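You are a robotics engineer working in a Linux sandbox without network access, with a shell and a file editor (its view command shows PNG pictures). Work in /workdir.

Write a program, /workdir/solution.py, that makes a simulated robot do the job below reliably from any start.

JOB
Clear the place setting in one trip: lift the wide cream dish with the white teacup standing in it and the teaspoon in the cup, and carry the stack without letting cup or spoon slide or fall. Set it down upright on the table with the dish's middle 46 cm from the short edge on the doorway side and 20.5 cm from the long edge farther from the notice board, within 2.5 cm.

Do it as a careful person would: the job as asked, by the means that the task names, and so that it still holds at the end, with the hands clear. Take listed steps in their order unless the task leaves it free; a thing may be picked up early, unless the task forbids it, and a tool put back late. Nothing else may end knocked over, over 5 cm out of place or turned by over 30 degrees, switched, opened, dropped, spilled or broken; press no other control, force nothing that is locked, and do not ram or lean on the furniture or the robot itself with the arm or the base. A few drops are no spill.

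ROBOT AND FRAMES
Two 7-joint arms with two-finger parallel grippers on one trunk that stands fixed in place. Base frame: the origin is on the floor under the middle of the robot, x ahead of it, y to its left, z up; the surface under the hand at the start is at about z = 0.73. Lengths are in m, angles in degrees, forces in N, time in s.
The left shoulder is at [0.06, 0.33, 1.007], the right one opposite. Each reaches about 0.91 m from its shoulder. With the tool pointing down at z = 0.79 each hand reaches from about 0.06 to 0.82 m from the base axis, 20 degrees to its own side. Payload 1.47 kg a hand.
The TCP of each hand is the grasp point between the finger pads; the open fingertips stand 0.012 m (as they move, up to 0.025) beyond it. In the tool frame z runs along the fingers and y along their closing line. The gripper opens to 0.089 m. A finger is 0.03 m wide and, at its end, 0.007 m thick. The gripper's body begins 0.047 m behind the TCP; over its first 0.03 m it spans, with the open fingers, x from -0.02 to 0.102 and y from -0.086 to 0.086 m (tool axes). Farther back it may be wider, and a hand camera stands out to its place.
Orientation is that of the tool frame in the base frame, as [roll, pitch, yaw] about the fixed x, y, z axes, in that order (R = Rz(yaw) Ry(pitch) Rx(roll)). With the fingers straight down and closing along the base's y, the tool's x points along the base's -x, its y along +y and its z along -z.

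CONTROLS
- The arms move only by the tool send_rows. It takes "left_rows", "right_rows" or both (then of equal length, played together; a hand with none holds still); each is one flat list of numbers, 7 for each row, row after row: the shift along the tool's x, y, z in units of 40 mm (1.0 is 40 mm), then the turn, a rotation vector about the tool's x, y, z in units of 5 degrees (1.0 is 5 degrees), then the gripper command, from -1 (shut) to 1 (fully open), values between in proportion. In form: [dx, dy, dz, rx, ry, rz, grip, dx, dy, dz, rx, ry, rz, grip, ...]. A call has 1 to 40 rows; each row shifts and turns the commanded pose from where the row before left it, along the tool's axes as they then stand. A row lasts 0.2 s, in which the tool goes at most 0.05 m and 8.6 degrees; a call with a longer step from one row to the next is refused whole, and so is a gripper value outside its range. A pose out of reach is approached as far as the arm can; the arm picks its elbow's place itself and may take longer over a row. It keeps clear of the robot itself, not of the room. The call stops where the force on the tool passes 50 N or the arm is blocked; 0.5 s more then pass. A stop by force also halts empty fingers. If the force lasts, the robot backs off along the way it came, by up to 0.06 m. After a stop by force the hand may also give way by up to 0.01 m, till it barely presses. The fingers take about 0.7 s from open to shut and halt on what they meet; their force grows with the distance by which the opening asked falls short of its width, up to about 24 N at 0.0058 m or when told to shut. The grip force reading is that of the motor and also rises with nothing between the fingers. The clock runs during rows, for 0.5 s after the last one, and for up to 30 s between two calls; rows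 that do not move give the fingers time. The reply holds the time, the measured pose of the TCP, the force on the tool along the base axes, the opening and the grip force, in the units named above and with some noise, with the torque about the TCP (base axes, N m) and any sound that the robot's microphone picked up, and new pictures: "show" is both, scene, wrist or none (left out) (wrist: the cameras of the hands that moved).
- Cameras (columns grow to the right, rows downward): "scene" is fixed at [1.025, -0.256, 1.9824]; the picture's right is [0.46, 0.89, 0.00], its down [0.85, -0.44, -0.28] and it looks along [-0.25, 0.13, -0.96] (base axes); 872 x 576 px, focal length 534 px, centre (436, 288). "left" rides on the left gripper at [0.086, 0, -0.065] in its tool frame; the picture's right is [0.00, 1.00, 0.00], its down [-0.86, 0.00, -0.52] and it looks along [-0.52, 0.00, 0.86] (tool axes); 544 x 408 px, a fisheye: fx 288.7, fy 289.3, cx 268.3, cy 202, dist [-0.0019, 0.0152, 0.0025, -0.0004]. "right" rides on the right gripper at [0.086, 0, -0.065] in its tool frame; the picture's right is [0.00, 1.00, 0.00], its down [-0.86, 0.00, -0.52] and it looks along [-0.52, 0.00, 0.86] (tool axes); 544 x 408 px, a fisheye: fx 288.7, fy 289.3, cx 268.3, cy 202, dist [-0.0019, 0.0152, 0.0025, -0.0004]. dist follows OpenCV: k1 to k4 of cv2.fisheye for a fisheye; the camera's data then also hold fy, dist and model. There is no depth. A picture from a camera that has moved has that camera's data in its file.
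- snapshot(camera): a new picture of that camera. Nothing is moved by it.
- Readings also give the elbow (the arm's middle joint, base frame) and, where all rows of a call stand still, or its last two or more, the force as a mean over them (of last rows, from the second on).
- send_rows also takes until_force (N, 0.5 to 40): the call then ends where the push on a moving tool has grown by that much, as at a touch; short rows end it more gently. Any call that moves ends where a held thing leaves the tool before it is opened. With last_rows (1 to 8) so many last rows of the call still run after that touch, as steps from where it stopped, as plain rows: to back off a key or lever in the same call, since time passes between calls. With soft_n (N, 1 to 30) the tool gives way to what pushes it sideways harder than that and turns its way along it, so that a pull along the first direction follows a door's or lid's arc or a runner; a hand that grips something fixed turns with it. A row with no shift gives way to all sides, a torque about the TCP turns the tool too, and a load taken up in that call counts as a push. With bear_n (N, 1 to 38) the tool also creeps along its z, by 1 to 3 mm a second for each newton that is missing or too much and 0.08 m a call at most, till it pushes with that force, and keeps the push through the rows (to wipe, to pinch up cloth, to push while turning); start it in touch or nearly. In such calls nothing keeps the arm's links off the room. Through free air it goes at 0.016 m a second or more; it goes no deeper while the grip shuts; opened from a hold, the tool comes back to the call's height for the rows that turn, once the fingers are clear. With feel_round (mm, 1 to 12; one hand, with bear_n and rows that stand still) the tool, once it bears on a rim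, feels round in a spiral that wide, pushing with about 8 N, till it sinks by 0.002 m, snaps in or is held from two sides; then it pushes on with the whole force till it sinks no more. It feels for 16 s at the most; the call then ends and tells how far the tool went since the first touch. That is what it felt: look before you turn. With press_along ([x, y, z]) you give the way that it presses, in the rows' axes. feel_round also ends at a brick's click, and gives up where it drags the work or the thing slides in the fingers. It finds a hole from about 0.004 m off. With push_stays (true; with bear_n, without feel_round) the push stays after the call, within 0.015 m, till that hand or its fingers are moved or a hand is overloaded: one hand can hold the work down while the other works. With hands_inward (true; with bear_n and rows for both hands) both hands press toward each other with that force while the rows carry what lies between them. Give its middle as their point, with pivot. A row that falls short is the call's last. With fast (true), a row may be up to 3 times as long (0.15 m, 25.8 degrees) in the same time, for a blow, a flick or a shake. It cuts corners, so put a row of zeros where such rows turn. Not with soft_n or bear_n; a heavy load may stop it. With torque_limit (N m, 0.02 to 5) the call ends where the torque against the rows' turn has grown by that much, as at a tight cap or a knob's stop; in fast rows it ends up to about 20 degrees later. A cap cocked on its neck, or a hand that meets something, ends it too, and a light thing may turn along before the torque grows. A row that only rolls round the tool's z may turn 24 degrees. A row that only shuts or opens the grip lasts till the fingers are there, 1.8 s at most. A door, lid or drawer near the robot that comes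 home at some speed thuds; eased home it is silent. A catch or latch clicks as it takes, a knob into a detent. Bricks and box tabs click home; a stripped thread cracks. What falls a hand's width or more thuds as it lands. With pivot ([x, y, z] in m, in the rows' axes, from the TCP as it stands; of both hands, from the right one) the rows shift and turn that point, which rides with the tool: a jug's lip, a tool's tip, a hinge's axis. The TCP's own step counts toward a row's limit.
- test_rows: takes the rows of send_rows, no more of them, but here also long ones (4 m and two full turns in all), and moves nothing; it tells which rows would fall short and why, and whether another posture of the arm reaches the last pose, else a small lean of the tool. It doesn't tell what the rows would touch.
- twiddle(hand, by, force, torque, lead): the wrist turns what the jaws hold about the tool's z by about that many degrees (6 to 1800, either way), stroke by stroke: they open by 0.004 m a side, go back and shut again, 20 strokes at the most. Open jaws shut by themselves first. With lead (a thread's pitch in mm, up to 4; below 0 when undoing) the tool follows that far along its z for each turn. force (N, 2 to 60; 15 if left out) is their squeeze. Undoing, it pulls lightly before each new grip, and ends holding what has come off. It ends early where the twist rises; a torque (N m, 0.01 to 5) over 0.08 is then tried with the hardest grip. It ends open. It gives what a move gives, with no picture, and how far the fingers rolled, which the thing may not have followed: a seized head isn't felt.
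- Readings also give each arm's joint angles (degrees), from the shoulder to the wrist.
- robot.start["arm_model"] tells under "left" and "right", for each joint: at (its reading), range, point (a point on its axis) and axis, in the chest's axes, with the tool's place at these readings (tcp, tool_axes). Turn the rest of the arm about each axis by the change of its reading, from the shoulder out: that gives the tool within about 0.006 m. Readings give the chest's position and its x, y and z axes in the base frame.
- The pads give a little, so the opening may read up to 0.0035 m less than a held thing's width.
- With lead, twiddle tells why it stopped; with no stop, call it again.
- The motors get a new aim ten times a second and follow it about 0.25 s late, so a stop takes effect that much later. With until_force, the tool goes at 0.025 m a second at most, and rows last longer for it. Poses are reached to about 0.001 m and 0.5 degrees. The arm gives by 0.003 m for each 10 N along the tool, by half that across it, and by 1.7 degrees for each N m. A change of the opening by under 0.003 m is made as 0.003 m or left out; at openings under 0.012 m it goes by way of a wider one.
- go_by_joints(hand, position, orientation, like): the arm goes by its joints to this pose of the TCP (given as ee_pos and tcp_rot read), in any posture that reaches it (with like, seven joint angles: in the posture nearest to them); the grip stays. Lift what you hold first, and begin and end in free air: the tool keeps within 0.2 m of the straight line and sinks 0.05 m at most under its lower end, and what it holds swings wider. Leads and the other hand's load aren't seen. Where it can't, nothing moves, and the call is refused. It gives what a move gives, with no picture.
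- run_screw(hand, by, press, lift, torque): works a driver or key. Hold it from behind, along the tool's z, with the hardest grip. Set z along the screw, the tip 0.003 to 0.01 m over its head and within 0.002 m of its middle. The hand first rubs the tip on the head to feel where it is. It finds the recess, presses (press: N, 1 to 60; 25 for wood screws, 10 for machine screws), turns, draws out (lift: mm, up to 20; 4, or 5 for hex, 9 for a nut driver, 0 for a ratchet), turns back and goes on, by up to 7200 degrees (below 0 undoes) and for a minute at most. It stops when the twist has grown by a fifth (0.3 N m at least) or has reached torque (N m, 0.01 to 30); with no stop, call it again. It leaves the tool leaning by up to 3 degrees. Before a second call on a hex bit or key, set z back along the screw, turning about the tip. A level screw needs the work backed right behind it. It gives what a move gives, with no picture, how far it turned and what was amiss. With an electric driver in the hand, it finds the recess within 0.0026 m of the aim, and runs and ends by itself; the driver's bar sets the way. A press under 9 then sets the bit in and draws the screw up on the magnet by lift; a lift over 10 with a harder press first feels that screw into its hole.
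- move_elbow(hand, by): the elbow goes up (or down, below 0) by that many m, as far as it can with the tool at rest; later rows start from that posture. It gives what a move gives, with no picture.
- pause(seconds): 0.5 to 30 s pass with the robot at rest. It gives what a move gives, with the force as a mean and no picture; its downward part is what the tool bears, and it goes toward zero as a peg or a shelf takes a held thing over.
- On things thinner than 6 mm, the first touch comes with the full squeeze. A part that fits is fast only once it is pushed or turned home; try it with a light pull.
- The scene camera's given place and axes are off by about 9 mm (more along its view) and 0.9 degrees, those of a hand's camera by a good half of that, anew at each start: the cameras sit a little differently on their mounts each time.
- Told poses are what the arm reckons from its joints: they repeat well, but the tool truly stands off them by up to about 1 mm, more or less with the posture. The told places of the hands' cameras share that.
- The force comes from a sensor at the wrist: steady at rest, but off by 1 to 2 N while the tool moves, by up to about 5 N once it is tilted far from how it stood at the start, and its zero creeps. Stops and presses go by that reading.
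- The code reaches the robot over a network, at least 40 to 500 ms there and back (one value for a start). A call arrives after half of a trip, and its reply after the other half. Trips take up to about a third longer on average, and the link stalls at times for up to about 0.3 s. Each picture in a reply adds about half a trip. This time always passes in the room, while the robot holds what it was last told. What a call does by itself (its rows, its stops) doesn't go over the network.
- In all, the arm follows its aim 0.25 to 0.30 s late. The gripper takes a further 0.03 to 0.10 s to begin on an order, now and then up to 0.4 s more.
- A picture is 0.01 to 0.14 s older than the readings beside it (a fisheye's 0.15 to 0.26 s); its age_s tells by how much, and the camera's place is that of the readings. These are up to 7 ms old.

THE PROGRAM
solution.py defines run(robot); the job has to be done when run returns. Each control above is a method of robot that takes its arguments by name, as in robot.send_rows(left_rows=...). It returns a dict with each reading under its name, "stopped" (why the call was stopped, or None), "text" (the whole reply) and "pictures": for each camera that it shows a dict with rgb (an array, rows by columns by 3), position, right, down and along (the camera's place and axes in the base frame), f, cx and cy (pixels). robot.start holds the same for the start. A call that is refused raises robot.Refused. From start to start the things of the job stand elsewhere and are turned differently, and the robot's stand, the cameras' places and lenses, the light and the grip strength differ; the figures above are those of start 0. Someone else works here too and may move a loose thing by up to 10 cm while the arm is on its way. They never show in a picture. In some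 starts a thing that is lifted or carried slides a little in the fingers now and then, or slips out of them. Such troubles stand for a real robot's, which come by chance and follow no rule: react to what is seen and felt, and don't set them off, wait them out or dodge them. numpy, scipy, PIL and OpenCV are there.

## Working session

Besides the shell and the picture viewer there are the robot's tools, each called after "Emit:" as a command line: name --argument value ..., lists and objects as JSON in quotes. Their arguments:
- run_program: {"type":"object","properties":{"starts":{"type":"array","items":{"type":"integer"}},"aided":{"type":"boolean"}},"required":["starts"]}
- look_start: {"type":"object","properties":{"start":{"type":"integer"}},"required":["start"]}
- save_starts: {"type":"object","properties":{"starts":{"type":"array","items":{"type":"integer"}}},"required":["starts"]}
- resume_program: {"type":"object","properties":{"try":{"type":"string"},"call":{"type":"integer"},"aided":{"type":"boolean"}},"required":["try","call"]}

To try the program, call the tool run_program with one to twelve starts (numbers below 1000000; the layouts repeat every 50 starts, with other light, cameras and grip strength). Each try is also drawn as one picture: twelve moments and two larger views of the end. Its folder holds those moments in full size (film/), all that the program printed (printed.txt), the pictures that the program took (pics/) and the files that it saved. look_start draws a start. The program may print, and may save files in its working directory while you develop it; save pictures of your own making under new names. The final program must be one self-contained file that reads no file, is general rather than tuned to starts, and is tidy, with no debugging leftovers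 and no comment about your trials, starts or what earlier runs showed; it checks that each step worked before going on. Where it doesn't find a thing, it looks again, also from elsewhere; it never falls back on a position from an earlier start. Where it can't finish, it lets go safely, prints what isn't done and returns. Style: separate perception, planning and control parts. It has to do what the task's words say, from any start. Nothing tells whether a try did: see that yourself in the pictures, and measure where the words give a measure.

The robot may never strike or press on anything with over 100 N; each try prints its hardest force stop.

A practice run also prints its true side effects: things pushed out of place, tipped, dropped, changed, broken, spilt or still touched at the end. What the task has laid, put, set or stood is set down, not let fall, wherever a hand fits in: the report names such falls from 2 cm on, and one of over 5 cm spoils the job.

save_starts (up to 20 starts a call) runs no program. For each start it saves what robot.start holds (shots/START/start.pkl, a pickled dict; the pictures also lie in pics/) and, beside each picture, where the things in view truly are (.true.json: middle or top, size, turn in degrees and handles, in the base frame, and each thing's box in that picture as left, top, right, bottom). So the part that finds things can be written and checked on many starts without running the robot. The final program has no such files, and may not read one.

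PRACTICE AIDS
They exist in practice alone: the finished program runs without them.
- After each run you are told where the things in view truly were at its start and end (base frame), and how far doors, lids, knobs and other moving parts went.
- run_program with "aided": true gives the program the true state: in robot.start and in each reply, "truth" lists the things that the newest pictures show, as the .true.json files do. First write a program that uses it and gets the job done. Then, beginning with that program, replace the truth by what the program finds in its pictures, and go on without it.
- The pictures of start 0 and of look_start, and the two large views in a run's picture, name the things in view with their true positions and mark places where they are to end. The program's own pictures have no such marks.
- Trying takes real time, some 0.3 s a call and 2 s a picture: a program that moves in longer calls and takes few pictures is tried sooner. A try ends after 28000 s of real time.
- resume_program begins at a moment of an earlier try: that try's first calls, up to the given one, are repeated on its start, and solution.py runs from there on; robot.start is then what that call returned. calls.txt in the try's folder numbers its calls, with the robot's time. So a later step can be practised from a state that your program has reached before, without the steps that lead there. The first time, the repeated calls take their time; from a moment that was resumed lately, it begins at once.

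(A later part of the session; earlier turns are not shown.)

```bash
cd /workdir && cat build.sh && wc -l src/* dev_wrap.py && cat src/0_head.py src/1_perc.py
```

```text
cat src/0_head.py src/1_perc.py src/2_plan.py src/3_ctrl.py src/4_job.py > lib.py
if [ "$1" = dev ]; then cat lib.py dev_wrap.py > solution.py; fi
if [ "$1" = final ]; then cp lib.py solution.py; fi
   45 src/0_head.py
  376 src/1_perc.py
  219 src/2_plan.py
  129 src/3_ctrl.py
  175 src/4_job.py
   28 dev_wrap.py
  972 total
"""Carry the dish, with the cup and spoon in it, to its place on the table.

Both hands pinch the dish's rim on opposite sides and move as one, so the stack stays
level.  The file has four parts: perception, planning, control and the job itself.
Lengths are in m, angles in radians, forces in N; places are in the base frame.
"""
from dataclasses import dataclass, replace
from itertools import product

import cv2
import numpy as np
from scipy.optimize import least_squares
from scipy.spatial import cKDTree
from scipy.spatial.transform import Rotation

HANDS = ("left", "right")
UP = np.array([0.0, 0.0, 1.0])

# The robot faces the notice board across the table, with the doorway on its right.  So the
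# job's two edges are the ones that meet at the table's near right corner.
FROM_LONG_EDGE = 0.205
FROM_SHORT_EDGE = 0.46
TOLERANCE = 0.025

# Sizes of the things; heights count from the table top.
TABLE_Z = 0.73
TABLE_SIZE = np.array([0.75, 1.2])
DISH_RADIUS, RIM_HEIGHT, LIP_RADIUS = 0.116, 0.045, 0.002
CUP_RADIUS, CUP_HEIGHT = 0.042, 0.067
OBSTACLE_HEIGHT = 0.10


class Trouble(Exception):
    """A step did not work; the message tells what was seen or felt."""


def turned(angle):
    """Rotation matrix about the vertical."""
    return Rotation.from_rotvec(angle * UP).as_matrix()


def on_table(xy, height=0.0):
    """Points (..., 3) at a height over the table top."""
    xy = np.asarray(xy, float)
    return np.concatenate([xy, np.full(xy.shape[:-1] + (1,), TABLE_Z + height)], axis=-1)


# ======================================================================================
# Perception
# ======================================================================================

# How far each camera may sit from its told place: shift along, and turn about, its own axes.
MOUNT_PLAY = {"scene": np.array([0.007, 0.007, 0.012, 0.011, 0.011, 0.011]),
              "left": np.array([0.004, 0.004, 0.007, 0.006, 0.006, 0.006]),
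              "right": np.array([0.004, 0.004, 0.007, 0.006, 0.006, 0.006])}
SIZE_PLAY = 0.003                 # of the table's sides
WORK_AREA = np.array([[0.1, -0.9], [1.3, 0.9]])

# From log RGB to brightness, yellowness and redness; exposure and colour cast only shift these.
SHADES = np.array([[1 / 3, 1 / 3, 1 / 3], [1, 1, -2], [2, -2, 0]], np.float32)
CREAM = np.array([0.6, 0.8, 0.0], np.float32)    # how the dish differs from the table
WHITE = np.array([0.0, -1.0, 0.0], np.float32)   # how the cup differs from the dish
RIM_POINTS, SWEEP_STEP = 72, 0.003

# The least evidence that counts as having seen a thing.
LEAST_EDGE = 0.012                # change of shade per pixel
LEAST_TABLE = 0.4                 # share of its outline, as a mean over the views
LEAST_RIM = 0.8                   # share of the rim, summed over the views
LEAST_CUP, LEAST_SPOON = 0.3, 0.15   # contrast


def circle(count):
    """Level unit vectors (count, 3), evenly all round."""
    angles = np.linspace(0, 2 * np.pi, count, endpoint=False)
    return np.column_stack([np.cos(angles), np.sin(angles), np.zeros(count)])


def grid(area, step):
    """Places (along x, along y, 2) that cover an area given by two corners."""
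    lines = (np.arange(low, high, step) for low, high in np.transpose(area))
    return np.stack(np.meshgrid(*lines, indexing="ij"), axis=-1)


def perpendicular(vectors):
    """Unit vectors at right angles to vectors in a picture."""
    return vectors[..., ::-1] * [1, -1] / (np.linalg.norm(vectors, axis=-1, keepdims=True) + 1e-9)


def sample(image, pixels):
    """An image's values at a sheet of pixels (rows, columns, 2); zero outside the image."""
    return cv2.remap(image, pixels.astype(np.float32), None, cv2.INTER_LINEAR)


class View:
    """One picture, with the geometry of its camera."""

    def __init__(self, camera, picture, mounts):
        self.camera, self.mounts = camera, mounts
        self.position = np.array(picture["position"])
        self.axes = np.array([picture["right"], picture["down"], picture["along"]])
        self.focal = np.array([picture["f"], picture.get("fy", picture["f"])])
        self.centre = np.array([picture["cx"], picture["cy"]])
        self.fisheye = picture["dist"] if picture.get("model") == "fisheye" else None
        rgb = cv2.GaussianBlur(picture["rgb"].astype(np.float32), (0, 0), 1.0)
        self.shades = np.log(rgb + 12) @ SHADES.T
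        self.slopes = [cv2.Sobel(self.shades, -1, dx, 1 - dx, scale=1 / 8) for dx in (1, 0)]
        self.clear = 1 - cv2.dilate(self.hidden(rgb.max(axis=2)), np.ones((9, 9)))

    def hidden(self, value):
        """The pixels of a hand's camera that show its black fingers, the hand or nothing."""
        if self.camera not in HANDS:
            return np.zeros_like(value)
        dark = value < 0.36 * np.percentile(value, 70)
        dark[:len(dark) // 2] = False
        blobs = cv2.connectedComponents(dark.astype(np.uint8))[1]
        fingers = dark & np.isin(blobs, blobs[-len(dark) // 6:])
        return (np.maximum.accumulate(fingers, axis=0) | (value < 8)).astype(np.float32)

    def pose(self, mounts=None):
        """The camera's place and axes, corrected for the way that it sits on its mount."""
        mount = (mounts or self.mounts)[self.camera]
        return self.position + mount[:3] @ self.axes, cv2.Rodrigues(mount[3:])[0] @ self.axes

    def rays(self, points):
        """Points in the camera's own frame."""
        position, axes = self.pose()
        return (points - position) @ axes.T

    def project(self, points):
        """The pixels (..., 2) at which points are seen."""
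        rays = self.rays(points)
        if self.fisheye is None:
            scale = 1 / np.maximum(rays[..., 2], 1e-6)
        else:
            aside = np.hypot(rays[..., 0], rays[..., 1]) + 1e-9
            angle = np.arctan2(aside, rays[..., 2])
            scale = angle * np.polyval([*self.fisheye[::-1], 1], np.minimum(angle, 1.4) ** 2) / aside
        return self.centre + self.focal * rays[..., :2] * scale[..., None]

    def sees(self, pixels):
        return (sample(self.clear, pixels) > 0.99).astype(np.float32)

    def laid_out(self, places, height):
        """The shades at a sheet of places on a level plane, and which of them are in sight."""
        pixels = self.project(on_table(places, height))
        return sample(self.shades, pixels), self.sees(pixels)

    def steps_across(self, points, outward):
        """How the shades fall off outward at a sheet of points, and a pixel's length there."""
        nudge, pixels = 0.002, self.project(points)
        normal = perpendicular(self.project(points + nudge * np.cross(UP, outward)) - pixels)
        stride = (normal * (self.project(points + nudge * outward) - pixels)).sum(-1)
        inward = normal * (-np.sign(stride) * self.sees(pixels))[..., None]
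        steps = sum(sample(slope, pixels) * inward[..., [i]] for i, slope in enumerate(self.slopes))
        return steps, nudge / (np.abs(stride) + 1e-9)

    def line_contrast(self, lines, width):
        """How much lines (rows of points) differ, over most of their length, from both sides."""
        pixels = self.project(lines)
        distance = np.linalg.norm(self.rays(lines), axis=-1, keepdims=True)
        aside = perpendicular(np.gradient(pixels, axis=1)) * self.focal * width / distance
        middle, one, other = (sample(self.shades, pixels + side * aside) for side in (0, 1, -1))
        both = np.maximum(0, ((one - middle) * (other - middle)).sum(-1))
        return np.percentile(np.sqrt(both) * self.sees(pixels), 25, axis=1)


@dataclass(frozen=True)
class Table:
    corner: np.ndarray     # the near right one
    yaw: float
    size: np.ndarray

    def place(self, from_long_edge, from_short_edge):
        return self.corner + turned(self.yaw)[:2, :2] @ [from_long_edge, from_short_edge]

    def insets(self, xy):
        """How far places lie inside the near, right, far and left edges (..., 4)."""
        local = (xy - self.corner) @ turned(self.yaw)[:2, :2]
        return np.concatenate([local, self.size - local], axis=-1)

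    def edges(self):
        """For the same four edges: points along it, and the outward direction at each."""
        axes = turned(self.yaw)[:, :2].T
        along, zero = np.linspace(0.02, 0.98, 60), np.zeros(60)
        shares = np.transpose([[zero, along], [along, zero], [zero + 1, along], [along, zero + 1]], (0, 2, 1))
        points = on_table(self.corner) + (shares * self.size) @ axes
        return zip(points, np.broadcast_to(np.concatenate([-axes, axes])[:, None], points.shape))


@dataclass(frozen=True)
class Trace:
    """Rays, in a camera's frame, to the points that were found on an outline."""
    view: View
    rays: np.ndarray
    blur: np.ndarray       # how far off each point may be

    @classmethod
    def near(cls, view, points, outward, reach, shade=None):
        """The sharpest edge within reach of an expected outline; with a shade inside, if given."""
        offsets = np.linspace(-reach, reach, 41)
        strip = points[:, None] + offsets[:, None] * outward[:, None]
        steps, pixel = view.steps_across(strip, outward[:, None])
        steps = cv2.blur(steps, (1, 3))
        strength = np.linalg.norm(steps, axis=-1) if shade is None else steps @ shade / 2
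        best = strength.argmax(1)
        rows = np.flatnonzero((strength.max(1) > LEAST_EDGE) & (best > 0) & (best < len(offsets) - 1))
        return cls(view, view.rays(strip[rows, best[rows]]), np.hypot(pixel[rows, best[rows]], 0.001))

    @classmethod
    def of_rim(cls, view, dish, lift, reach):
        outward = circle(RIM_POINTS)
        return cls.near(view, on_table(dish, RIM_HEIGHT + lift) + DISH_RADIUS * outward, outward, reach, CREAM)

    def hits(self, height, mounts):
        """Where the rays meet a level plane, and how far they run sideways for each metre down."""
        position, axes = self.view.pose(mounts)
        rays = self.rays @ axes
        lean = rays[:, :2] / -rays[:, 2:]
        return position[:2] + lean * (position[2] - TABLE_Z - height), lean

    def rim_misses(self, dish, lift, mounts=None):
        """How far, in blurs, the rays pass outside the rounded lip of a dish at this place."""
        places, lean = self.hits(RIM_HEIGHT + lift, mounts)
        radius = np.linalg.norm(places - dish, axis=1)
        slant = np.hypot(1, (lean * (places - dish)).sum(1) / radius)
        return (radius - DISH_RADIUS + LIP_RADIUS * (1 - slant)) / self.blur

    def edge_misses(self, table, side, mounts):
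        """How far, in blurs, the rays fall inside one of the table's edges."""
        return table.insets(self.hits(0.0, mounts)[0])[:, side] / self.blur


def tempered(misses, reach):
    """Misses for a least-squares fit: wild ones count for little, and neighbours not in full."""
    misses = np.concatenate(misses)
    return 0.4 * misses / np.hypot(1, misses * 0.004 / reach)


def search_table(views):
    """The rectangle of the table's size whose sides lie best on edges, or None."""
    step, best, table = 0.006, LEAST_TABLE, None
    deep, wide = np.round(TABLE_SIZE / step).astype(int)
    for yaw in np.radians(range(-9, 10, 3)):
        places = grid(WORK_AREA, step) @ turned(yaw)[:2, :2].T
        edges = np.zeros((2, *places.shape[:2]), np.float32)
        for view in views:
            shades, seen = view.laid_out(places, 0.0)
            for axis, window in enumerate([(5, 1), (1, 5)]):
                slope = np.linalg.norm(cv2.blur(np.gradient(shades, axis=axis), window), axis=-1)
                edge = np.minimum(slope / 0.04, 1) ** 2 * cv2.erode(seen, None)
                edges[axis] += cv2.dilate(edge, np.ones((5, 5))) / len(views)
        long = cv2.boxFilter(edges[0], -1, (wide, 1), anchor=(0, 0))[:, :-wide]
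        short = cv2.boxFilter(edges[1], -1, (1, deep), anchor=(0, 0))[:-deep]
        scores = cv2.blur(long[:-deep] + long[deep:] + short[:, :-wide] + short[:, wide:], (3, 3)) / 4
        if scores.max() > best:
            best = scores.max()
            table = Table(places[np.unravel_index(scores.argmax(), scores.shape)], yaw, TABLE_SIZE)
    return table


def ring_scores(views, area, height, radius, shade):
    """Places in an area, and how much more of a shade lies inside a circle round each than outside."""
    step = radius / 24
    places = grid(area, step)
    distance = np.hypot(*np.mgrid[-30:31, -30:31])
    bands = [(np.abs(distance - middle) < 2.4).astype(np.float32) for middle in (21, 27)]
    scores = 0
    for view in views:
        shades, seen = view.laid_out(places, height)
        shares = [cv2.filter2D(seen, -1, band / band.sum()) for band in bands]
        inner, outer = (cv2.filter2D(shades @ shade * seen, -1, band / band.sum()) / np.maximum(share, 0.01)
                        for band, share in zip(bands, shares))
        scores = scores + np.clip(inner - outer, 0, 0.8) * np.minimum(*shares) ** 2
    return places.reshape(-1, 2), scores.ravel()


def search_dish(views, table, lift):
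    """Roughly where on or over the table the cream dish is."""
    places, scores = ring_scores(views, WORK_AREA, RIM_HEIGHT + lift, DISH_RADIUS, CREAM)
    return places[np.argmax(scores * (table.insets(places).min(-1) > 0.02))]


def find_dish(views, table, lift=0.0):
    """The middle of the dish, or None."""
    dish = search_dish(views, table, lift)
    for reach in (0.02, 0.008):
        traces = [Trace.of_rim(view, dish, lift, reach) for view in views]
        if sum(len(trace.rays) for trace in traces) < LEAST_RIM * RIM_POINTS:
            return None
        dish = least_squares(lambda at: tempered([trace.rim_misses(at, lift) for trace in traces], reach),
                             dish, x_scale=0.005).x
    on_rim = sum(np.sum(np.abs(trace.rim_misses(dish, lift)) < 2.5) for trace in traces)
    return dish if on_rim > LEAST_RIM * RIM_POINTS else None


def find_cup(views, dish):
    """The middle of the cup's opening, if the cup stands upright in the dish, or None."""
    places, scores = ring_scores(views, [dish - DISH_RADIUS, dish + DISH_RADIUS], CUP_HEIGHT, CUP_RADIUS, WHITE)
    scores = scores * (np.linalg.norm(places - dish, axis=1) < DISH_RADIUS / 2)
    return places[scores.argmax()] if scores.max() > LEAST_CUP else None


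def spoon_leans_in(views, cup):
    """Whether two cameras see a thin handle lean out over the cup's rim, at any bearing."""
    outward, along = circle(120)[:, None], np.linspace(0.012, 0.054, 12)[:, None]
    for slope, raised in product(np.radians(range(35, 61, 5)), (0.002, 0.006)):
        lines = (on_table(cup, CUP_HEIGHT + raised) + CUP_RADIUS * outward
                 + along * (np.cos(slope) * outward + np.sin(slope) * UP))
        if sum(view.line_contrast(lines, 0.008) > LEAST_SPOON for view in views).max() >= 2:
            return True
    return False


class EdgeMap:
    """The directions of a view's edges, laid out on the table top, without those of the dish."""

    def __init__(self, view, places, dish):
        position = view.pose()[0]
        aside, self.above = places - position[:2], position[2] - TABLE_Z
        self.foot = -aside[0, 0, ::-1] / SWEEP_STEP
        shades, usable = view.laid_out(places, 0.0)
        usable *= np.linalg.norm(aside, axis=-1) < 1.5 * self.above
        for height in (0.0, RIM_HEIGHT, CUP_HEIGHT):
            usable *= np.linalg.norm(places - aside * height / self.above - dish, axis=-1) > DISH_RADIUS + 0.012
        slope = np.stack(np.gradient(cv2.GaussianBlur(shades[..., 0], (0, 0), 0.7)), axis=-1)
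        weight = cv2.erode(usable, np.ones((5, 5))) / np.hypot(np.linalg.norm(slope, axis=-1), 0.025)
        self.edges = slope * weight[..., None]

    def raised(self, image, height, flags=0):
        """An image on the table top, slid along the view's rays to a height."""
        scale = 1 - height / self.above
        warp = np.column_stack([scale * np.eye(2), (1 - scale) * self.foot])
        return cv2.warpAffine(image, warp, image.shape[1::-1], flags=cv2.INTER_LINEAR | flags)

    def lowered(self, image, height):
        return self.raised(image, height, cv2.WARP_INVERSE_MAP)


def standing_things(sightings, table):
    """Places (n, 2) where something other than the dish rises from the table.

    Seen from several sides, an edge meets itself only at its own height.  Edges that meet best
    on the table top belong to flat things, such as cloths, stains and shadows."""
    places = grid([table.corner - 0.15, table.corner + table.size + 0.15], SWEEP_STEP)
    maps = [EdgeMap(view, places, dish) for view, dish in sightings]
    heights = np.arange(0, 0.135, 0.008)
    support = np.empty((len(maps), len(heights), *places.shape[:2]), np.float32)
    for level, height in enumerate(heights):
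        edges = [each.raised(each.edges, height) for each in maps]
        total = sum(edges)
        for index, (each, own) in enumerate(zip(maps, edges)):
            others_agreeing = cv2.blur(np.einsum("ijk,ijk->ij", own, total - own), (5, 5))
            support[index, level] = each.lowered(others_agreeing, height)
    support[:, 0] = [1.3 * cv2.dilate(flat, None) for flat in support[:, 0]]
    levels = support.argmax(1) * (support.max(1) > 0.7)
    votes = [sum(each.raised((np.abs(found - level) <= 1).astype(np.float32), heights[level])
                 for each, found in zip(maps, levels)) for level in range(4, len(heights))]
    standing = cv2.erode(np.max(votes, axis=0), None) > 2.5
    return places[standing & (table.insets(places).min(-1) > 0.015)]


class Sight:
    """Fits the table, the dish and the cameras' mounts together to all that was seen."""

    def __init__(self):
        self.mounts = {camera: np.zeros(6) for camera in MOUNT_PLAY}
        self.table = None
        self.looks = []    # (views, where the dish stood in them)

    def views(self, pictures):
        return [View(camera, picture, self.mounts) for camera, picture in pictures.items()]

    def survey(self, looks):
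        """Find the table in several looks at it; gives the places where other things stand."""
        self.table = search_table([view for views in looks for view in views])
        if self.table is None:
            raise Trouble("the table's edges were not found")
        self.looks = [(views, search_dish(views, self.table, 0.0)) for views in looks]
        for reach in (0.035, 0.015, 0.006):
            self.refine(reach)
        sightings = [(view, dish) for views, dish in self.looks for view in views
                     if view.camera in HANDS or views is looks[-1]]
        return standing_things(sightings, self.table)

    def dish(self, views):
        """The middle of the dish, which is to stand on the table."""
        dish = find_dish(views, self.table)
        if dish is None:
            raise Trouble("the dish was not found")
        return dish

    def learn_from(self, views):
        """Add a look from new angles, which pins the mounts down further."""
        self.looks.append((views, self.dish(views)))
        for reach in (0.015, 0.006):
            self.refine(reach)

    def refine(self, reach):
        """One round of tracing the outlines near where they are expected, and fitting to them."""
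        edges = [(side, Trace.near(view, *edge, reach)) for side, edge in enumerate(self.table.edges())
                 for views, _ in self.looks for view in views]
        rims = [(index, Trace.of_rim(view, dish, 0.0, reach))
                for index, (views, dish) in enumerate(self.looks) for view in views]
        play = np.concatenate(list(MOUNT_PLAY.values()))

        def unpack(numbers):
            mounts, corner, yaw, size, dishes = np.split(numbers, len(play) + np.array([0, 2, 3, 5]))
            return dict(zip(MOUNT_PLAY, mounts.reshape(-1, 6))), Table(corner, yaw[0], size), dishes.reshape(-1, 2)

        def misses(numbers):
            mounts, table, dishes = unpack(numbers)
            outlines = ([trace.edge_misses(table, side, mounts) for side, trace in edges]
                        + [trace.rim_misses(dishes[index], 0.0, mounts) for index, trace in rims])
            return np.concatenate([tempered(outlines, reach), numbers[:len(play)] / play,
                                   (table.size - TABLE_SIZE) / SIZE_PLAY])

        guess = np.concatenate([*self.mounts.values(), self.table.corner, [self.table.yaw], self.table.size,
                                *(dish for _, dish in self.looks)])
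        mounts, self.table, dishes = unpack(least_squares(misses, guess, x_scale=0.005, max_nfev=5).x)
        self.mounts.update(mounts)
        self.looks = [(views, dish) for (views, _), dish in zip(self.looks, dishes)]
```

```bash
cd /workdir && cat src/2_plan.py src/3_ctrl.py
```

```text
# ======================================================================================
# Planning
# ======================================================================================

APPROACH_SLOPE = np.radians(30)   # flat enough for the rim, steep enough to clear the table
PINCH_RADIUS, PINCH_HEIGHT = 0.103, 0.044   # the middle of the pinched part of the rim
PINCH_DEPTH = 0.0146              # how far the fingertip reaches past that middle
FINGER_TIP, FINGER_HALF_WIDTH = 0.025, 0.015
STAND_OFF = 0.055                 # along the fingers, from the pinch to clear of the rim
HOVER, CARRY_HEIGHT = 0.17, 0.04
PRESS = 0.005                     # hands that lean inward keep the rim in, should a pinch slide
MOST_TURN = np.radians(27)        # of the dish on its way

# Where the hands look down on the table from: x, y, z and the turn of the tool.
SURVEY_STATIONS = [{"left": (0.45, 0.16, 1.08, -0.2), "right": (0.45, -0.16, 1.08, -0.1)},
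                   {"left": (0.60, 0.42, 1.12, -0.35), "right": (0.53, -0.50, 1.12, -0.7)},
                   {"left": (0.38, 0.25, 1.12, -0.3), "right": (0.38, -0.36, 1.12, -0.35)}]
SURVEY_SHIFTS = [(0, 0, 0), (0.03, 0.02, 0.04), (-0.03, -0.02, 0.07)]   # for looking again
FINGERS_DOWN = np.diag([-1.0, 1.0, -1.0])

# The hand as spheres in the tool frame (x, y, z, radius): fingers, body, camera, wrist.
HAND_SPHERES = np.array([
    [0, 0, 0, 0.025], [0, 0.046, -0.045, 0.02], [0, -0.046, -0.045, 0.02],
    [0, 0, -0.075, 0.048], [0, 0, -0.12, 0.045], [-0.05, 0, -0.11, 0.025],
    [0.086, 0, -0.07, 0.021], [0.055, 0, -0.11, 0.015],
    [0, 0, -0.18, 0.042], [0, 0, -0.247, 0.05]])
# The forearm as spheres (share of the way from wrist to elbow, radius).
FOREARM_SPHERES = np.array([[0, 0.058], [0.25, 0.07], [0.5, 0.07], [0.75, 0.065], [1, 0.065]])
COLUMN_RADIUS = 0.065             # of the column under each shoulder
STRAIGHT_ELBOW = np.radians(23)   # the elbow's reading with the arm stretched out


class Arm:
    """Kinematics of one arm, for many postures (rows of joint angles) at once."""

    def __init__(self, start, hand):
        model, chest = start["arm_model"][hand], np.array(start["chest position"])
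        self.outward = 1 if hand == "left" else -1
        self.at = np.radians(model["at"])
        self.limits = np.radians(model["range"])
        self.limits[3, 0] = STRAIGHT_ELBOW
        self.points = np.array(model["point"]) + chest
        self.axes = np.array(model["axis"]) / np.linalg.norm(model["axis"], axis=1)[:, None]
        self.tcp = np.array(model["tcp"]) + chest
        self.tool = Rotation.from_matrix(np.transpose(model["tool_axes"])).as_matrix()

    def forward(self, q):
        """The TCP, the tool's axes, and a point on and the direction of each joint's axis."""
        turn, shift = np.tile(np.eye(3), (len(q), 1, 1)), np.zeros((len(q), 3))
        points, axes = [], []
        for point, axis, angle in zip(self.points, self.axes, (q - self.at).T):
            points.append(turn @ point + shift)
            axes.append(turn @ axis)
            turn = turn @ Rotation.from_rotvec(angle[:, None] * axis).as_matrix()
            shift = points[-1] - turn @ point
        return turn @ self.tcp + shift, turn @ self.tool, np.stack(points, 1), np.stack(axes, 1)

    def solve(self, q, place, frame, rounds):
        """Go to the poses with the least joint motion, as the robot does; also gives the miss."""
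        for _ in range(rounds):
            tcp, tool, points, axes = self.forward(q)
            twist = Rotation.from_matrix(frame @ tool.transpose(0, 2, 1)).as_rotvec()
            miss = np.concatenate([place - tcp, 0.3 * twist], axis=1)
            effect = np.concatenate([np.cross(axes, tcp[:, None] - points), 0.3 * axes], axis=2)
            damped = effect.transpose(0, 2, 1) @ effect + 2e-4 * np.eye(6)
            step = (effect @ np.linalg.solve(damped, miss[..., None]))[..., 0]
            q = q + step / np.maximum(1, np.abs(step).max(1, keepdims=True) / 0.5)
        return q, np.linalg.norm(miss, axis=1)

    def seeds(self, xy):
        """Postures to start from when reaching for a place: the elbow up, and ever more out."""
        away = xy - self.points[0, :2]
        bearing, out = np.degrees(np.arctan2(away[1], away[0])), self.outward
        return np.radians([[-out * bearing - swing, 45 + swing / 2, -out * 1.4 * swing, 95, 45, 45, -40]
                           for swing in (0, 25, 50)])

    def spheres(self, q):
        """Centres (postures, spheres, 3) and radii of the spheres of the hand and forearm."""
        tcp, tool, points, _ = self.forward(q)
        hand = tcp[:, None] + HAND_SPHERES[:, :3] @ tool.transpose(0, 2, 1)
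        wrist, elbow = points[:, None, 4], points[:, None, 3]
        forearm = wrist + FOREARM_SPHERES[:, :1] * (elbow - wrist)
        return (np.concatenate([hand, forearm], axis=1),
                np.concatenate([HAND_SPHERES[:, 3], FOREARM_SPHERES[:, 1]]))


@dataclass(frozen=True)
class Stage:
    """Where the dish is, which way the hold faces, and how far the hands draw off or press in."""
    middle: np.ndarray
    heading: float
    lift: float = 0.0
    back: float = 0.0
    press: float = 0.0

    def toward(self, other, share):
        return Stage(*(a + share * (b - a) for a, b in
                       zip(vars(self).values(), vars(other).values())))


@dataclass(frozen=True)
class Pinch:
    """One hand's pose on the rim, for a dish at the origin and a hold that faces along x."""
    place: np.ndarray
    frame: np.ndarray

    @classmethod
    def on_rim(cls, hand, skew, camera_side):
        """Fingers over and under the rim, angled by skew against its radius.  The pads slope
        along the radius only, and both touch on it, so the pinch does not roll the dish."""
        slope = np.arcsin(np.sin(APPROACH_SLOPE) / np.cos(skew))
        inward, across = np.array([np.cos(slope), 0, -np.sin(slope)]), np.array([0, 1.0, 0])
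        z = np.cos(skew) * inward + np.sin(skew) * across
        y = camera_side * np.cross(inward, across)
        leading_side = np.sign(skew) * (np.sin(skew) * inward - np.cos(skew) * across)
        place = (np.array([-PINCH_RADIUS, 0, PINCH_HEIGHT]) + PINCH_DEPTH * inward
                 - FINGER_TIP * z - FINGER_HALF_WIDTH * leading_side)
        side = turned(np.pi if hand == "left" else 0.0)
        return cls(side @ place, side @ np.column_stack([np.cross(y, z), y, z]))

    def pose(self, stage):
        turn = turned(stage.heading)
        inward = -np.sign(self.place[0]) * np.array([1.0, 0.0, 0.0])
        place = turn @ (self.place - stage.back * self.frame[:, 2] + stage.press * inward)
        return on_table(stage.middle, stage.lift) + place, turn @ self.frame


@dataclass(frozen=True)
class Plan:
    pinches: dict      # by hand
    postures: dict     # by hand: the joint angles for hovering beside the dish
    start: Stage
    goal: Stage

    def poses(self, stage):
        return {hand: pinch.pose(stage) for hand, pinch in self.pinches.items()}

    def lift(self, poses):
        """How high over the table hands at these poses hold the dish."""
        return np.mean([poses[hand][0][2] - place[2] for hand, (place, _) in self.poses(self.start).items()])


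def survey_poses(attempt):
    """The poses, by hand, to look from; each attempt has others than the one before."""
    shift = np.array(SURVEY_SHIFTS[attempt % len(SURVEY_SHIFTS)])
    return [{hand: (shift + place, turned(turn) @ FINGERS_DOWN) for hand, (*place, turn) in station.items()}
            for station in SURVEY_STATIONS]


def route(start, goal):
    """The stages from hovering beside the dish to hovering beside its new place."""
    carry = [replace(start.toward(goal, share), lift=CARRY_HEIGHT) for share in np.linspace(0, 1, 6)]
    return [replace(start, back=STAND_OFF, lift=HOVER), replace(start, back=STAND_OFF), start,
            *carry, goal, replace(goal, back=STAND_OFF), replace(goal, back=STAND_OFF, lift=HOVER)]


def gap_to(obstacles, centres, radii):
    """The gap between spheres and the things that stand on the table."""
    aside = obstacles.query(centres[..., :2], distance_upper_bound=0.25)[0]
    return np.hypot(aside, np.maximum(0, centres[..., 2] - TABLE_Z - OBSTACLE_HEIGHT)) - radii


def lack(value, least, ample):
    """0 for an ample value, rising to 1 at the least that will do, infinite below."""
    return np.where(value < least, np.inf, (np.maximum(0, ample - value) / (ample - least)) ** 2)


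def posture_cost(arm, q, obstacles):
    """How near the postures come to joint limits, obstacles, the table and the arm's column."""
    centres, radii = arm.spheres(q)
    to_limit = np.minimum(q - arm.limits[:, 0], arm.limits[:, 1] - q).min(1)
    forearm = slice(len(HAND_SPHERES), None)
    to_table = (centres[:, forearm, 2] - TABLE_Z - radii[forearm]).min(1)
    to_column = np.linalg.norm(centres[:, :-3, :2] - arm.points[0, :2], axis=2) - radii[:-3]
    return (lack(to_limit, np.radians(6), np.radians(22))
            + 2 * lack(gap_to(obstacles, centres, radii).min(1), 0.0, 0.035)
            + lack(to_table, 0.02, 0.07)
            + lack(to_column.min(1) - COLUMN_RADIUS, 0.02, 0.07))


def best_pinches(arm, hand, routes, obstacles, skews):
    """For each route, the cheapest way for one arm to follow it: (cost, pinch, first posture)."""
    options = [(Pinch.on_rim(hand, skew, side), seed, (skew / 0.6) ** 2 + 0.3 * bool(skew))
               for skew, side, seed in product(skews, (1, -1), arm.seeds(routes[0][0].middle))]
    pinches, seeds, costs = zip(*options)
    places = np.array([pinch.place for pinch in pinches])
    frames = np.array([pinch.frame for pinch in pinches])
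    q, worst, travel, first = np.tile(seeds, (len(routes), 1)), 0.0, 0.0, None
    for stages in zip(*routes):
        turns = [turned(stage.heading) for stage in stages]
        place = np.concatenate([on_table(s.middle, s.lift) + (places - s.back * frames[:, :, 2]) @ turn.T
                                for s, turn in zip(stages, turns)])
        frame = np.concatenate([turn @ frames for turn in turns])
        if first is None:
            q, miss = arm.solve(q, place, frame, rounds=16)
            q = first = (q + np.pi) % (2 * np.pi) - np.pi
        else:
            before, (q, miss) = q, arm.solve(q, place, frame, rounds=5)
            travel = travel + ((q - before) ** 2).sum(1)
        worst = np.maximum(worst, np.where(miss < 0.003, posture_cost(arm, q, obstacles), np.inf))
    total = (worst + 0.15 * travel).reshape(len(routes), -1) + costs
    first = first.reshape(len(routes), -1, 7)
    return [(total[i, k], pinches[k], first[i, k]) for i, k in enumerate(total.argmin(1))]


def plan_carry(arms, dish, goal, obstacle_places):
    """Two-handed ways to take the dish to the goal, the safest first."""
    obstacles = cKDTree(obstacle_places)
    if obstacles.query(np.linspace(dish, goal, 30))[0].min() < DISH_RADIUS:
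        raise Trouble("something stands in the dish's way")
    ends = [(Stage(dish, first), Stage(goal, last))
            for first, last in product(np.radians(range(45, 126, 8)), repeat=2) if abs(first - last) < MOST_TURN]
    routes = [route(*pair) for pair in ends]
    skews = np.radians([0, -20, 20, -35, 35])
    best = {hand: best_pinches(arms[hand], hand, routes, obstacles, skews) for hand in HANDS}
    costs = [sum(best[hand][i][0] for hand in HANDS) + (start.heading - end.heading) ** 2
             for i, (start, end) in enumerate(ends)]
    return [Plan({hand: best[hand][i][1] for hand in HANDS}, {hand: best[hand][i][2] for hand in HANDS}, *ends[i])
            for i in np.argsort(costs) if np.isfinite(costs[i])]


# ======================================================================================
# Control
# ======================================================================================

ROW_TIME, MAX_ROWS = 0.2, 40
FULL_OPENING, RIM_OPENING = 0.089, 0.033
RIM_WIDTHS = (0.0055, 0.018)      # what the fingers read with enough of the rim between them
FINGER_STEP = 0.0035              # fingers that creep shut do not jolt the spoon
TURN_SPEED = np.radians(25)


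def eased(duration):
    """Shares of the way, row by row, for a move that starts and ends softly."""
    time = np.linspace(0, 1, int(np.clip(np.ceil(duration / ROW_TIME), 2, MAX_ROWS)) + 1)[1:]
    return time * time * (3 - 2 * time)


class Hands:
    """Moves both hands together, and keeps their aim and their latest readings.

    A pose is a pair of the TCP's place and the tool's axes; poses come as dicts by hand."""

    def __init__(self, robot):
        self.robot = robot
        self.reading = robot.start
        self.aim = self.poses()
        self.opening = FULL_OPENING

    def poses(self):
        return {hand: (np.array(self.reading[f"{hand}_ee_pos"]),
                       Rotation.from_euler("xyz", self.reading[f"{hand}_tcp_rot"], degrees=True).as_matrix())
                for hand in HANDS}

    def postures(self):
        return {hand: np.radians(self.reading[f"{hand}_joint angles"]) for hand in HANDS}

    def widths(self):
        return np.array([self.reading[f"{hand}_grip_width"] for hand in HANDS])

    def pinching(self):
        """Whether both hands have the rim well between their shut fingers."""
        return RIM_WIDTHS[0] < self.widths().min() and self.widths().max() < RIM_WIDTHS[1]

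    def load(self):
        """The downward force that both hands read together."""
        return -sum(self.reading[f"{hand}_wrist_force"][2] for hand in HANDS)

    def miss(self, targets):
        """How far the worse hand is from its target."""
        return max(np.linalg.norm(place - targets[hand][0]) for hand, (place, _) in self.poses().items())

    def rows(self, path, openings=None):
        """Arguments for send_rows that lead from the aim through a list of poses."""
        rows = {f"{hand}_rows": [] for hand in HANDS}
        for before, after, opening in zip([self.aim, *path], path, openings or [self.opening] * len(path)):
            for hand, (place, frame) in before.items():
                shift = frame.T @ (after[hand][0] - place) / 0.04
                turn = Rotation.from_matrix(frame.T @ after[hand][1]).as_rotvec(degrees=True) / 5
                rows[f"{hand}_rows"] += [*shift.tolist(), *turn.tolist(), 2 * opening / FULL_OPENING - 1]
        return rows

    def can_follow(self, path):
        """Ask the robot whether it could follow a path from where it stands."""
        return self.robot.test_rows(**self.rows(path))["text"].startswith("every row is in reach")

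    def follow(self, path, openings=None, **options):
        """Play a path; gives the reason if it was stopped."""
        self.reading = self.robot.send_rows(**self.rows(path, openings), **options)
        self.aim = self.poses() if self.reading["stopped"] else path[-1]
        return self.reading["stopped"]

    def glide(self, targets, speed, **options):
        """Take the aim straight to poses; gives the reason if it was stopped."""
        steps = {hand: (targets[hand][0] - place, Rotation.from_matrix(targets[hand][1] @ frame.T).as_rotvec())
                 for hand, (place, frame) in self.aim.items()}
        duration = max(max(np.linalg.norm(shift) / speed, np.linalg.norm(turn) / TURN_SPEED)
                       for shift, turn in steps.values())
        return self.follow([{hand: (self.aim[hand][0] + share * shift,
                                    Rotation.from_rotvec(share * turn).as_matrix() @ self.aim[hand][1])
                             for hand, (shift, turn) in steps.items()} for share in eased(duration)], **options)

    def shifted(self, by=(0, 0, 0), back=0.0):
        """The aim, shifted and drawn back along the fingers."""
        return {hand: (place + by - back * frame[:, 2], frame) for hand, (place, frame) in self.aim.items()}

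    def move(self, targets, speed, **options):
        """Move empty hands straight to poses, and make sure that they get there."""
        for allowed in (0.003, 0.006):
            if self.glide(targets, speed, **options):
                raise Trouble(f"a hand was stopped on its way ({self.reading['stopped']})")
            if self.miss(targets) < allowed:
                return
            self.aim = self.poses()
        raise Trouble("a hand did not get where it was sent")

    def swing(self, targets, postures):
        """Go by the joints through free air, one arm after the other."""
        for hand, (place, frame) in targets.items():
            self.reading = self.robot.go_by_joints(
                hand=hand, position=place.tolist(), like=np.degrees(postures[hand]).tolist(),
                orientation=Rotation.from_matrix(frame).as_euler("xyz", degrees=True).tolist())
            self.aim = self.poses()
            if self.reading["stopped"]:
                raise Trouble(f"the {hand} arm was stopped on its way ({self.reading['stopped']})")
        if self.miss(targets) > 0.01:
            raise Trouble("an arm did not get where it was sent")

    def shut(self):
        """Shut the fingers in small steps."""
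        openings = np.repeat([*np.arange(self.opening, FINGER_STEP, -FINGER_STEP)[1:], 0], 2).tolist()
        self.opening = 0.0
        self.follow([self.aim] * len(openings), openings)

    def open(self):
        """Take the strain off the arms, so that they do not spring, and open clear of the rim."""
        self.glide(self.poses(), 0.005)
        self.opening = RIM_OPENING
        for _ in range(3):
            self.follow([self.aim] * 4)
            if self.widths().min() > RIM_OPENING - 0.004:
                return
        raise Trouble("the fingers did not open")

    def look(self):
        """Stand still for steady readings and new pictures from all cameras."""
        self.follow([self.aim] * 2, show="both")
        return self.reading["pictures"]
```

```bash
cd /workdir && cat src/4_job.py dev_wrap.py; cat logs.py
```

```text
# ======================================================================================
# The job
# ======================================================================================

ATTEMPTS = 5
SAME_PLACE = 0.01                 # a dish seen farther than this from before has been moved
NEAR_ENOUGH = TOLERANCE - 0.007   # leaves room for the error of seeing
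LEAST_WEIGHT, NO_WEIGHT = 3.0, 1.0
CARRY_SPEED, LIFT_SPEED, CARRY_LEG = 0.04, 0.015, 0.13

# The way from hovering to the rim: height, distance drawn off, speed, and the force that stops it.
APPROACH = [(0.07, STAND_OFF, 0.1, {}),
            (0.0, STAND_OFF, 0.025, {"until_force": 4}),
            (0.0, 0.0, 0.025, {"until_force": 4})]


class Job:
    """The steps of the job, each of which checks its own outcome."""

    def __init__(self, robot):
        self.hands, self.sight = Hands(robot), Sight()
        self.arms = {hand: Arm(robot.start, hand) for hand in HANDS}
        self.refused = robot.Refused
        self.easy_postures = self.hands.postures()
        self.views = self.dish = self.plan = None
        self.empty_load = 0.0
        self.lowered = self.round_rim = False

    def goal(self):
        return self.sight.table.place(FROM_LONG_EDGE, FROM_SHORT_EDGE)

    def off_goal(self):
        return np.linalg.norm(self.dish - self.goal())

    def weight(self):
        return self.hands.load() - self.empty_load

    def look(self):
        self.views = self.sight.views(self.hands.look())
        return self.views

    def attempt(self, number):
        """Bring the dish from wherever it stands to the goal."""
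        obstacles = self.survey(number)
        if self.off_goal() > NEAR_ENOUGH:
            self.hover(obstacles)
            self.approach()
            self.pinch()
            self.carry()
            self.let_go()
            self.dish = self.sight.dish(self.look())
        if self.off_goal() > NEAR_ENOUGH:
            raise Trouble(f"the dish stands {100 * self.off_goal():.1f} cm from its place")

    def survey(self, number):
        """Find the table and the dish; gives the places where other things stand."""
        looks = []
        for poses in survey_poses(number):
            self.hands.swing(poses, self.easy_postures)
            looks.append(self.look())
        obstacles = self.sight.survey(looks)
        self.dish = self.sight.dish(self.views)
        return obstacles

    def hover(self, obstacles):
        """Bring the hands beside and above the dish, by the first plan that the robot can follow."""
        for self.plan in plan_carry(self.arms, self.dish, self.goal(), obstacles)[:4]:
            first, *rest = map(self.plan.poses, route(self.plan.start, self.plan.goal))
            try:
                self.hands.swing(first, self.plan.postures)
            except self.refused:
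                continue
            if self.hands.can_follow(rest):
                return
        raise Trouble("the hands cannot take the dish from where it stands to its place")

    def confirm_dish(self):
        """Make sure from the latest pictures that the dish still stands where it was."""
        before, self.dish = self.dish, self.sight.dish(self.views)
        if np.linalg.norm(self.dish - before) > SAME_PLACE:
            raise Trouble("the dish no longer stands where it did")

    def approach(self):
        """Slide the open fingers over and under the rim, with a look before and after each step."""
        self.hands.opening = RIM_OPENING
        self.sight.learn_from(self.look())
        self.confirm_dish()
        for lift, back, speed, limits in APPROACH:
            self.plan = replace(self.plan, start=replace(self.plan.start, middle=self.dish))
            self.lowered, self.round_rim = True, not back
            self.hands.move(self.plan.poses(replace(self.plan.start, lift=lift, back=back)), speed, **limits)
            self.look()
            self.confirm_dish()

    def pinch(self):
        self.empty_load = self.hands.load()
        self.hands.shut()
        if not self.hands.pinching():
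            raise Trouble("the fingers did not get the rim")
        self.hands.glide(self.plan.poses(replace(self.plan.start, press=PRESS)), 0.004)

    def bear(self, before, after, speed):
        """Take the held dish from one stage to another, and feel that it is still well held."""
        distance = np.linalg.norm([*(after.middle - before.middle), after.lift - before.lift,
                                   DISH_RADIUS * (after.heading - before.heading)])
        if self.hands.follow([self.plan.poses(before.toward(after, share)) for share in eased(distance / speed)]):
            raise Trouble(f"the carry was stopped ({self.hands.reading['stopped']})")
        if not self.hands.pinching():
            raise Trouble("the rim is slipping from the fingers")
        if self.weight() < LEAST_WEIGHT:
            raise Trouble("the hands do not bear the dish")

    def carry(self):
        """Lift the dish, take it over the goal in short legs, and make up for any slide in the hold."""
        start, goal = (replace(stage, lift=CARRY_HEIGHT, press=PRESS) for stage in (self.plan.start, self.plan.goal))
        self.bear(replace(start, lift=0.0), start, LIFT_SPEED)
        legs = int(np.linalg.norm(goal.middle - start.middle) / CARRY_LEG) + 1
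        for leg in range(legs):
            self.bear(start.toward(goal, leg / legs), start.toward(goal, (leg + 1) / legs), CARRY_SPEED)
        seen = find_dish(self.look(), self.sight.table, self.plan.lift(self.hands.poses()))
        if seen is not None and np.linalg.norm(self.goal() - seen) < TOLERANCE:
            self.bear(goal, replace(goal, middle=goal.middle + self.goal() - seen), 0.005)

    def set_down(self):
        """Lower the hands until the table has taken the weight; the last bit goes in small steps."""
        for _ in range(10):
            lift = self.plan.lift(self.hands.poses())
            if lift < 0.01 and self.weight() < NO_WEIGHT:
                return
            if lift > 0.007:
                self.hands.glide(self.hands.shifted((0.004 - lift) * UP), LIFT_SPEED, until_force=12)
            else:
                self.hands.glide(self.hands.shifted(-0.002 * UP), 0.003)

    def let_go(self):
        """From any point of the job: set down what is held, open, and draw the hands clear."""
        if self.hands.opening < RIM_OPENING:
            self.set_down()
            self.hands.open()
        if self.round_rim:
            self.hands.move(self.hands.shifted(back=STAND_OFF), 0.04)
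            self.round_rim = False
        if self.lowered:
            self.hands.move(self.hands.shifted((HOVER + 0.03 - self.plan.lift(self.hands.aim)) * UP), 0.1)
            self.lowered = False

    def stack_fault(self):
        """What the latest pictures show to be amiss with cup or spoon, or None."""
        cup = find_cup(self.views, self.dish)
        if cup is None or np.linalg.norm(cup - self.dish) > TOLERANCE:
            return "the cup is not seen standing in the middle of the dish"
        return None if spoon_leans_in(self.views, cup) else "the spoon is not seen in the cup"


def run(robot):
    job = Job(robot)
    for number in range(ATTEMPTS):
        try:
            job.attempt(number)
            break
        except (Trouble, robot.Refused) as trouble:
            print(f"Attempt {number + 1}: {trouble}.")
        try:
            job.let_go()
        except (Trouble, robot.Refused) as trouble:
            print(f"Not done: the dish is not in its place, and the hands are not clear ({trouble}).")
            return
    else:
        print("Not done: the dish is not in its place.")
        return
    fault = job.stack_fault()
    print(f"The dish stands {100 * job.off_goal():.1f} cm from its place.",
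          f"Not done: {fault}." if fault else "Cup and spoon are in it. Done.")


import pickle
_run = run
class Spy:
    def __init__(s, robot):
        s.r, s.start, s.Refused, s.log, s.out = robot, robot.start, robot.Refused, [('start', robot.start)], open('trace.txt', 'w')
    def __getattr__(s, name):
        def call(**k):
            import inspect
            st = getattr(s.r, name)(**k)
            tag = '/'.join(f.function for f in inspect.stack()[1:6][::-1] if f.function not in ('run', 'attempt', 'follow'))
            if name != 'test_rows':
                line = '%-30s t%.1f ' % (tag[-30:], st['time_s'])
                for h in HANDS: line += '| %s %s F%s w%.1f ' % (h[0], st[h+'_ee_pos'], st[h+'_wrist_force'], st[h+'_grip_width']*1e3)
                for t in st.get('truth', []):
                    if t['name'] in ('pasta bowl', 'teaspoon'): line += '| %s %s %s' % (t['name'][3:6], t['centre'], t['tilt'])
                print(line, st['stopped'] or '', file=s.out, flush=True)
                if st.get('pictures'): s.log.append((tag, st))
            return st
        return call
def run(robot):
    spy = Spy(robot)
    try: _run(spy)
    finally:
        for _, r in spy.log:
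            for q in r['pictures'].values(): q['rgb'] = cv2.imencode('.png', q['rgb'])[1]
        pickle.dump(spy.log, open('log.pkl', 'wb'))
import pickle,cv2,numpy as np
def loadlog(run):
    log=pickle.load(open(f'runs/{run}/log.pkl','rb'))
    for _,r in log:
        for q in r['pictures'].values():
            if q['rgb'].ndim<3:q['rgb']=cv2.imdecode(q['rgb'],1)
    return log
```

Emit:
run_program --starts '[0,4]' --aided true

```text
start 0: the program ran to its end; ended at 90 s after 37 calls; force stops 0; side effects: none; picture: runs/018_start0/film.png
truly, at the start (base frame, m): pasta bowl middle [0.612, 0.18, 0.752], turned -90.0 degrees; canteen table top top [0.655, 0.0, 0.73], turned -90.0 degrees; teaspoon middle [0.574, 0.18, 0.795], turned 0.0 degrees; mug middle [0.5, -0.42, 0.777], turned 82.0 degrees; teacup middle [0.612, 0.168, 0.767], turned -90.0 degrees; tea towel middle [0.78, -0.199, 0.731], its own corners [[0.601, -0.386, 0.731], [0.901, -0.421, 0.731], [0.951, -0.021, 0.731], [0.652, 0.013, 0.731]], 100% lying open
truly, at the end (base frame, m): pasta bowl middle [0.485, -0.138, 0.752], turned -98.0 degrees; canteen table top top [0.655, 0.0, 0.73], turned -90.0 degrees; teaspoon middle [0.448, -0.133, 0.794], turned -8.0 degrees; teacup middle [0.483, -0.15, 0.767], turned -98.0 degrees; mug middle [0.5, -0.42, 0.777], turned 82.0 degrees; tea towel middle [0.78, -0.199, 0.731], its own corners [[0.601, -0.386, 0.731], [0.901, -0.421, 0.731], [0.951, -0.021, 0.731], [0.652, 0.013, 0.731]], 100% lying open
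The dish stands 0.2 cm from its place. Cup and spoon are in it. Done.

start 4: the program ran to its end; ended at 86 s after 34 calls; force stops 0; side effects: none; picture: runs/018_start4/film.png
truly, at the start (base frame, m): pasta bowl middle [0.686, 0.18, 0.752], turned -90.0 degrees; canteen table top top [0.705, 0.0, 0.73], turned -90.0 degrees; teaspoon middle [0.648, 0.18, 0.795], turned 0.0 degrees; teacup middle [0.686, 0.168, 0.767], turned -90.0 degrees; mug middle [0.55, -0.42, 0.777], turned 82.0 degrees
truly, at the end (base frame, m): pasta bowl middle [0.538, -0.138, 0.752], turned -113.0 degrees; canteen table top top [0.705, 0.0, 0.73], turned -90.0 degrees; teaspoon middle [0.509, -0.127, 0.791], turned -22.0 degrees; teacup middle [0.533, -0.149, 0.767], turned -113.0 degrees; mug middle [0.55, -0.42, 0.777], turned 82.0 degrees; tea towel middle [0.83, -0.199, 0.731], its own corners [[0.651, -0.386, 0.731], [0.951, -0.42, 0.731], [1.001, -0.021, 0.731], [0.702, 0.014, 0.731]], 100% lying open
The dish stands 0.2 cm from its place. Cup and spoon are in it. Done.
```

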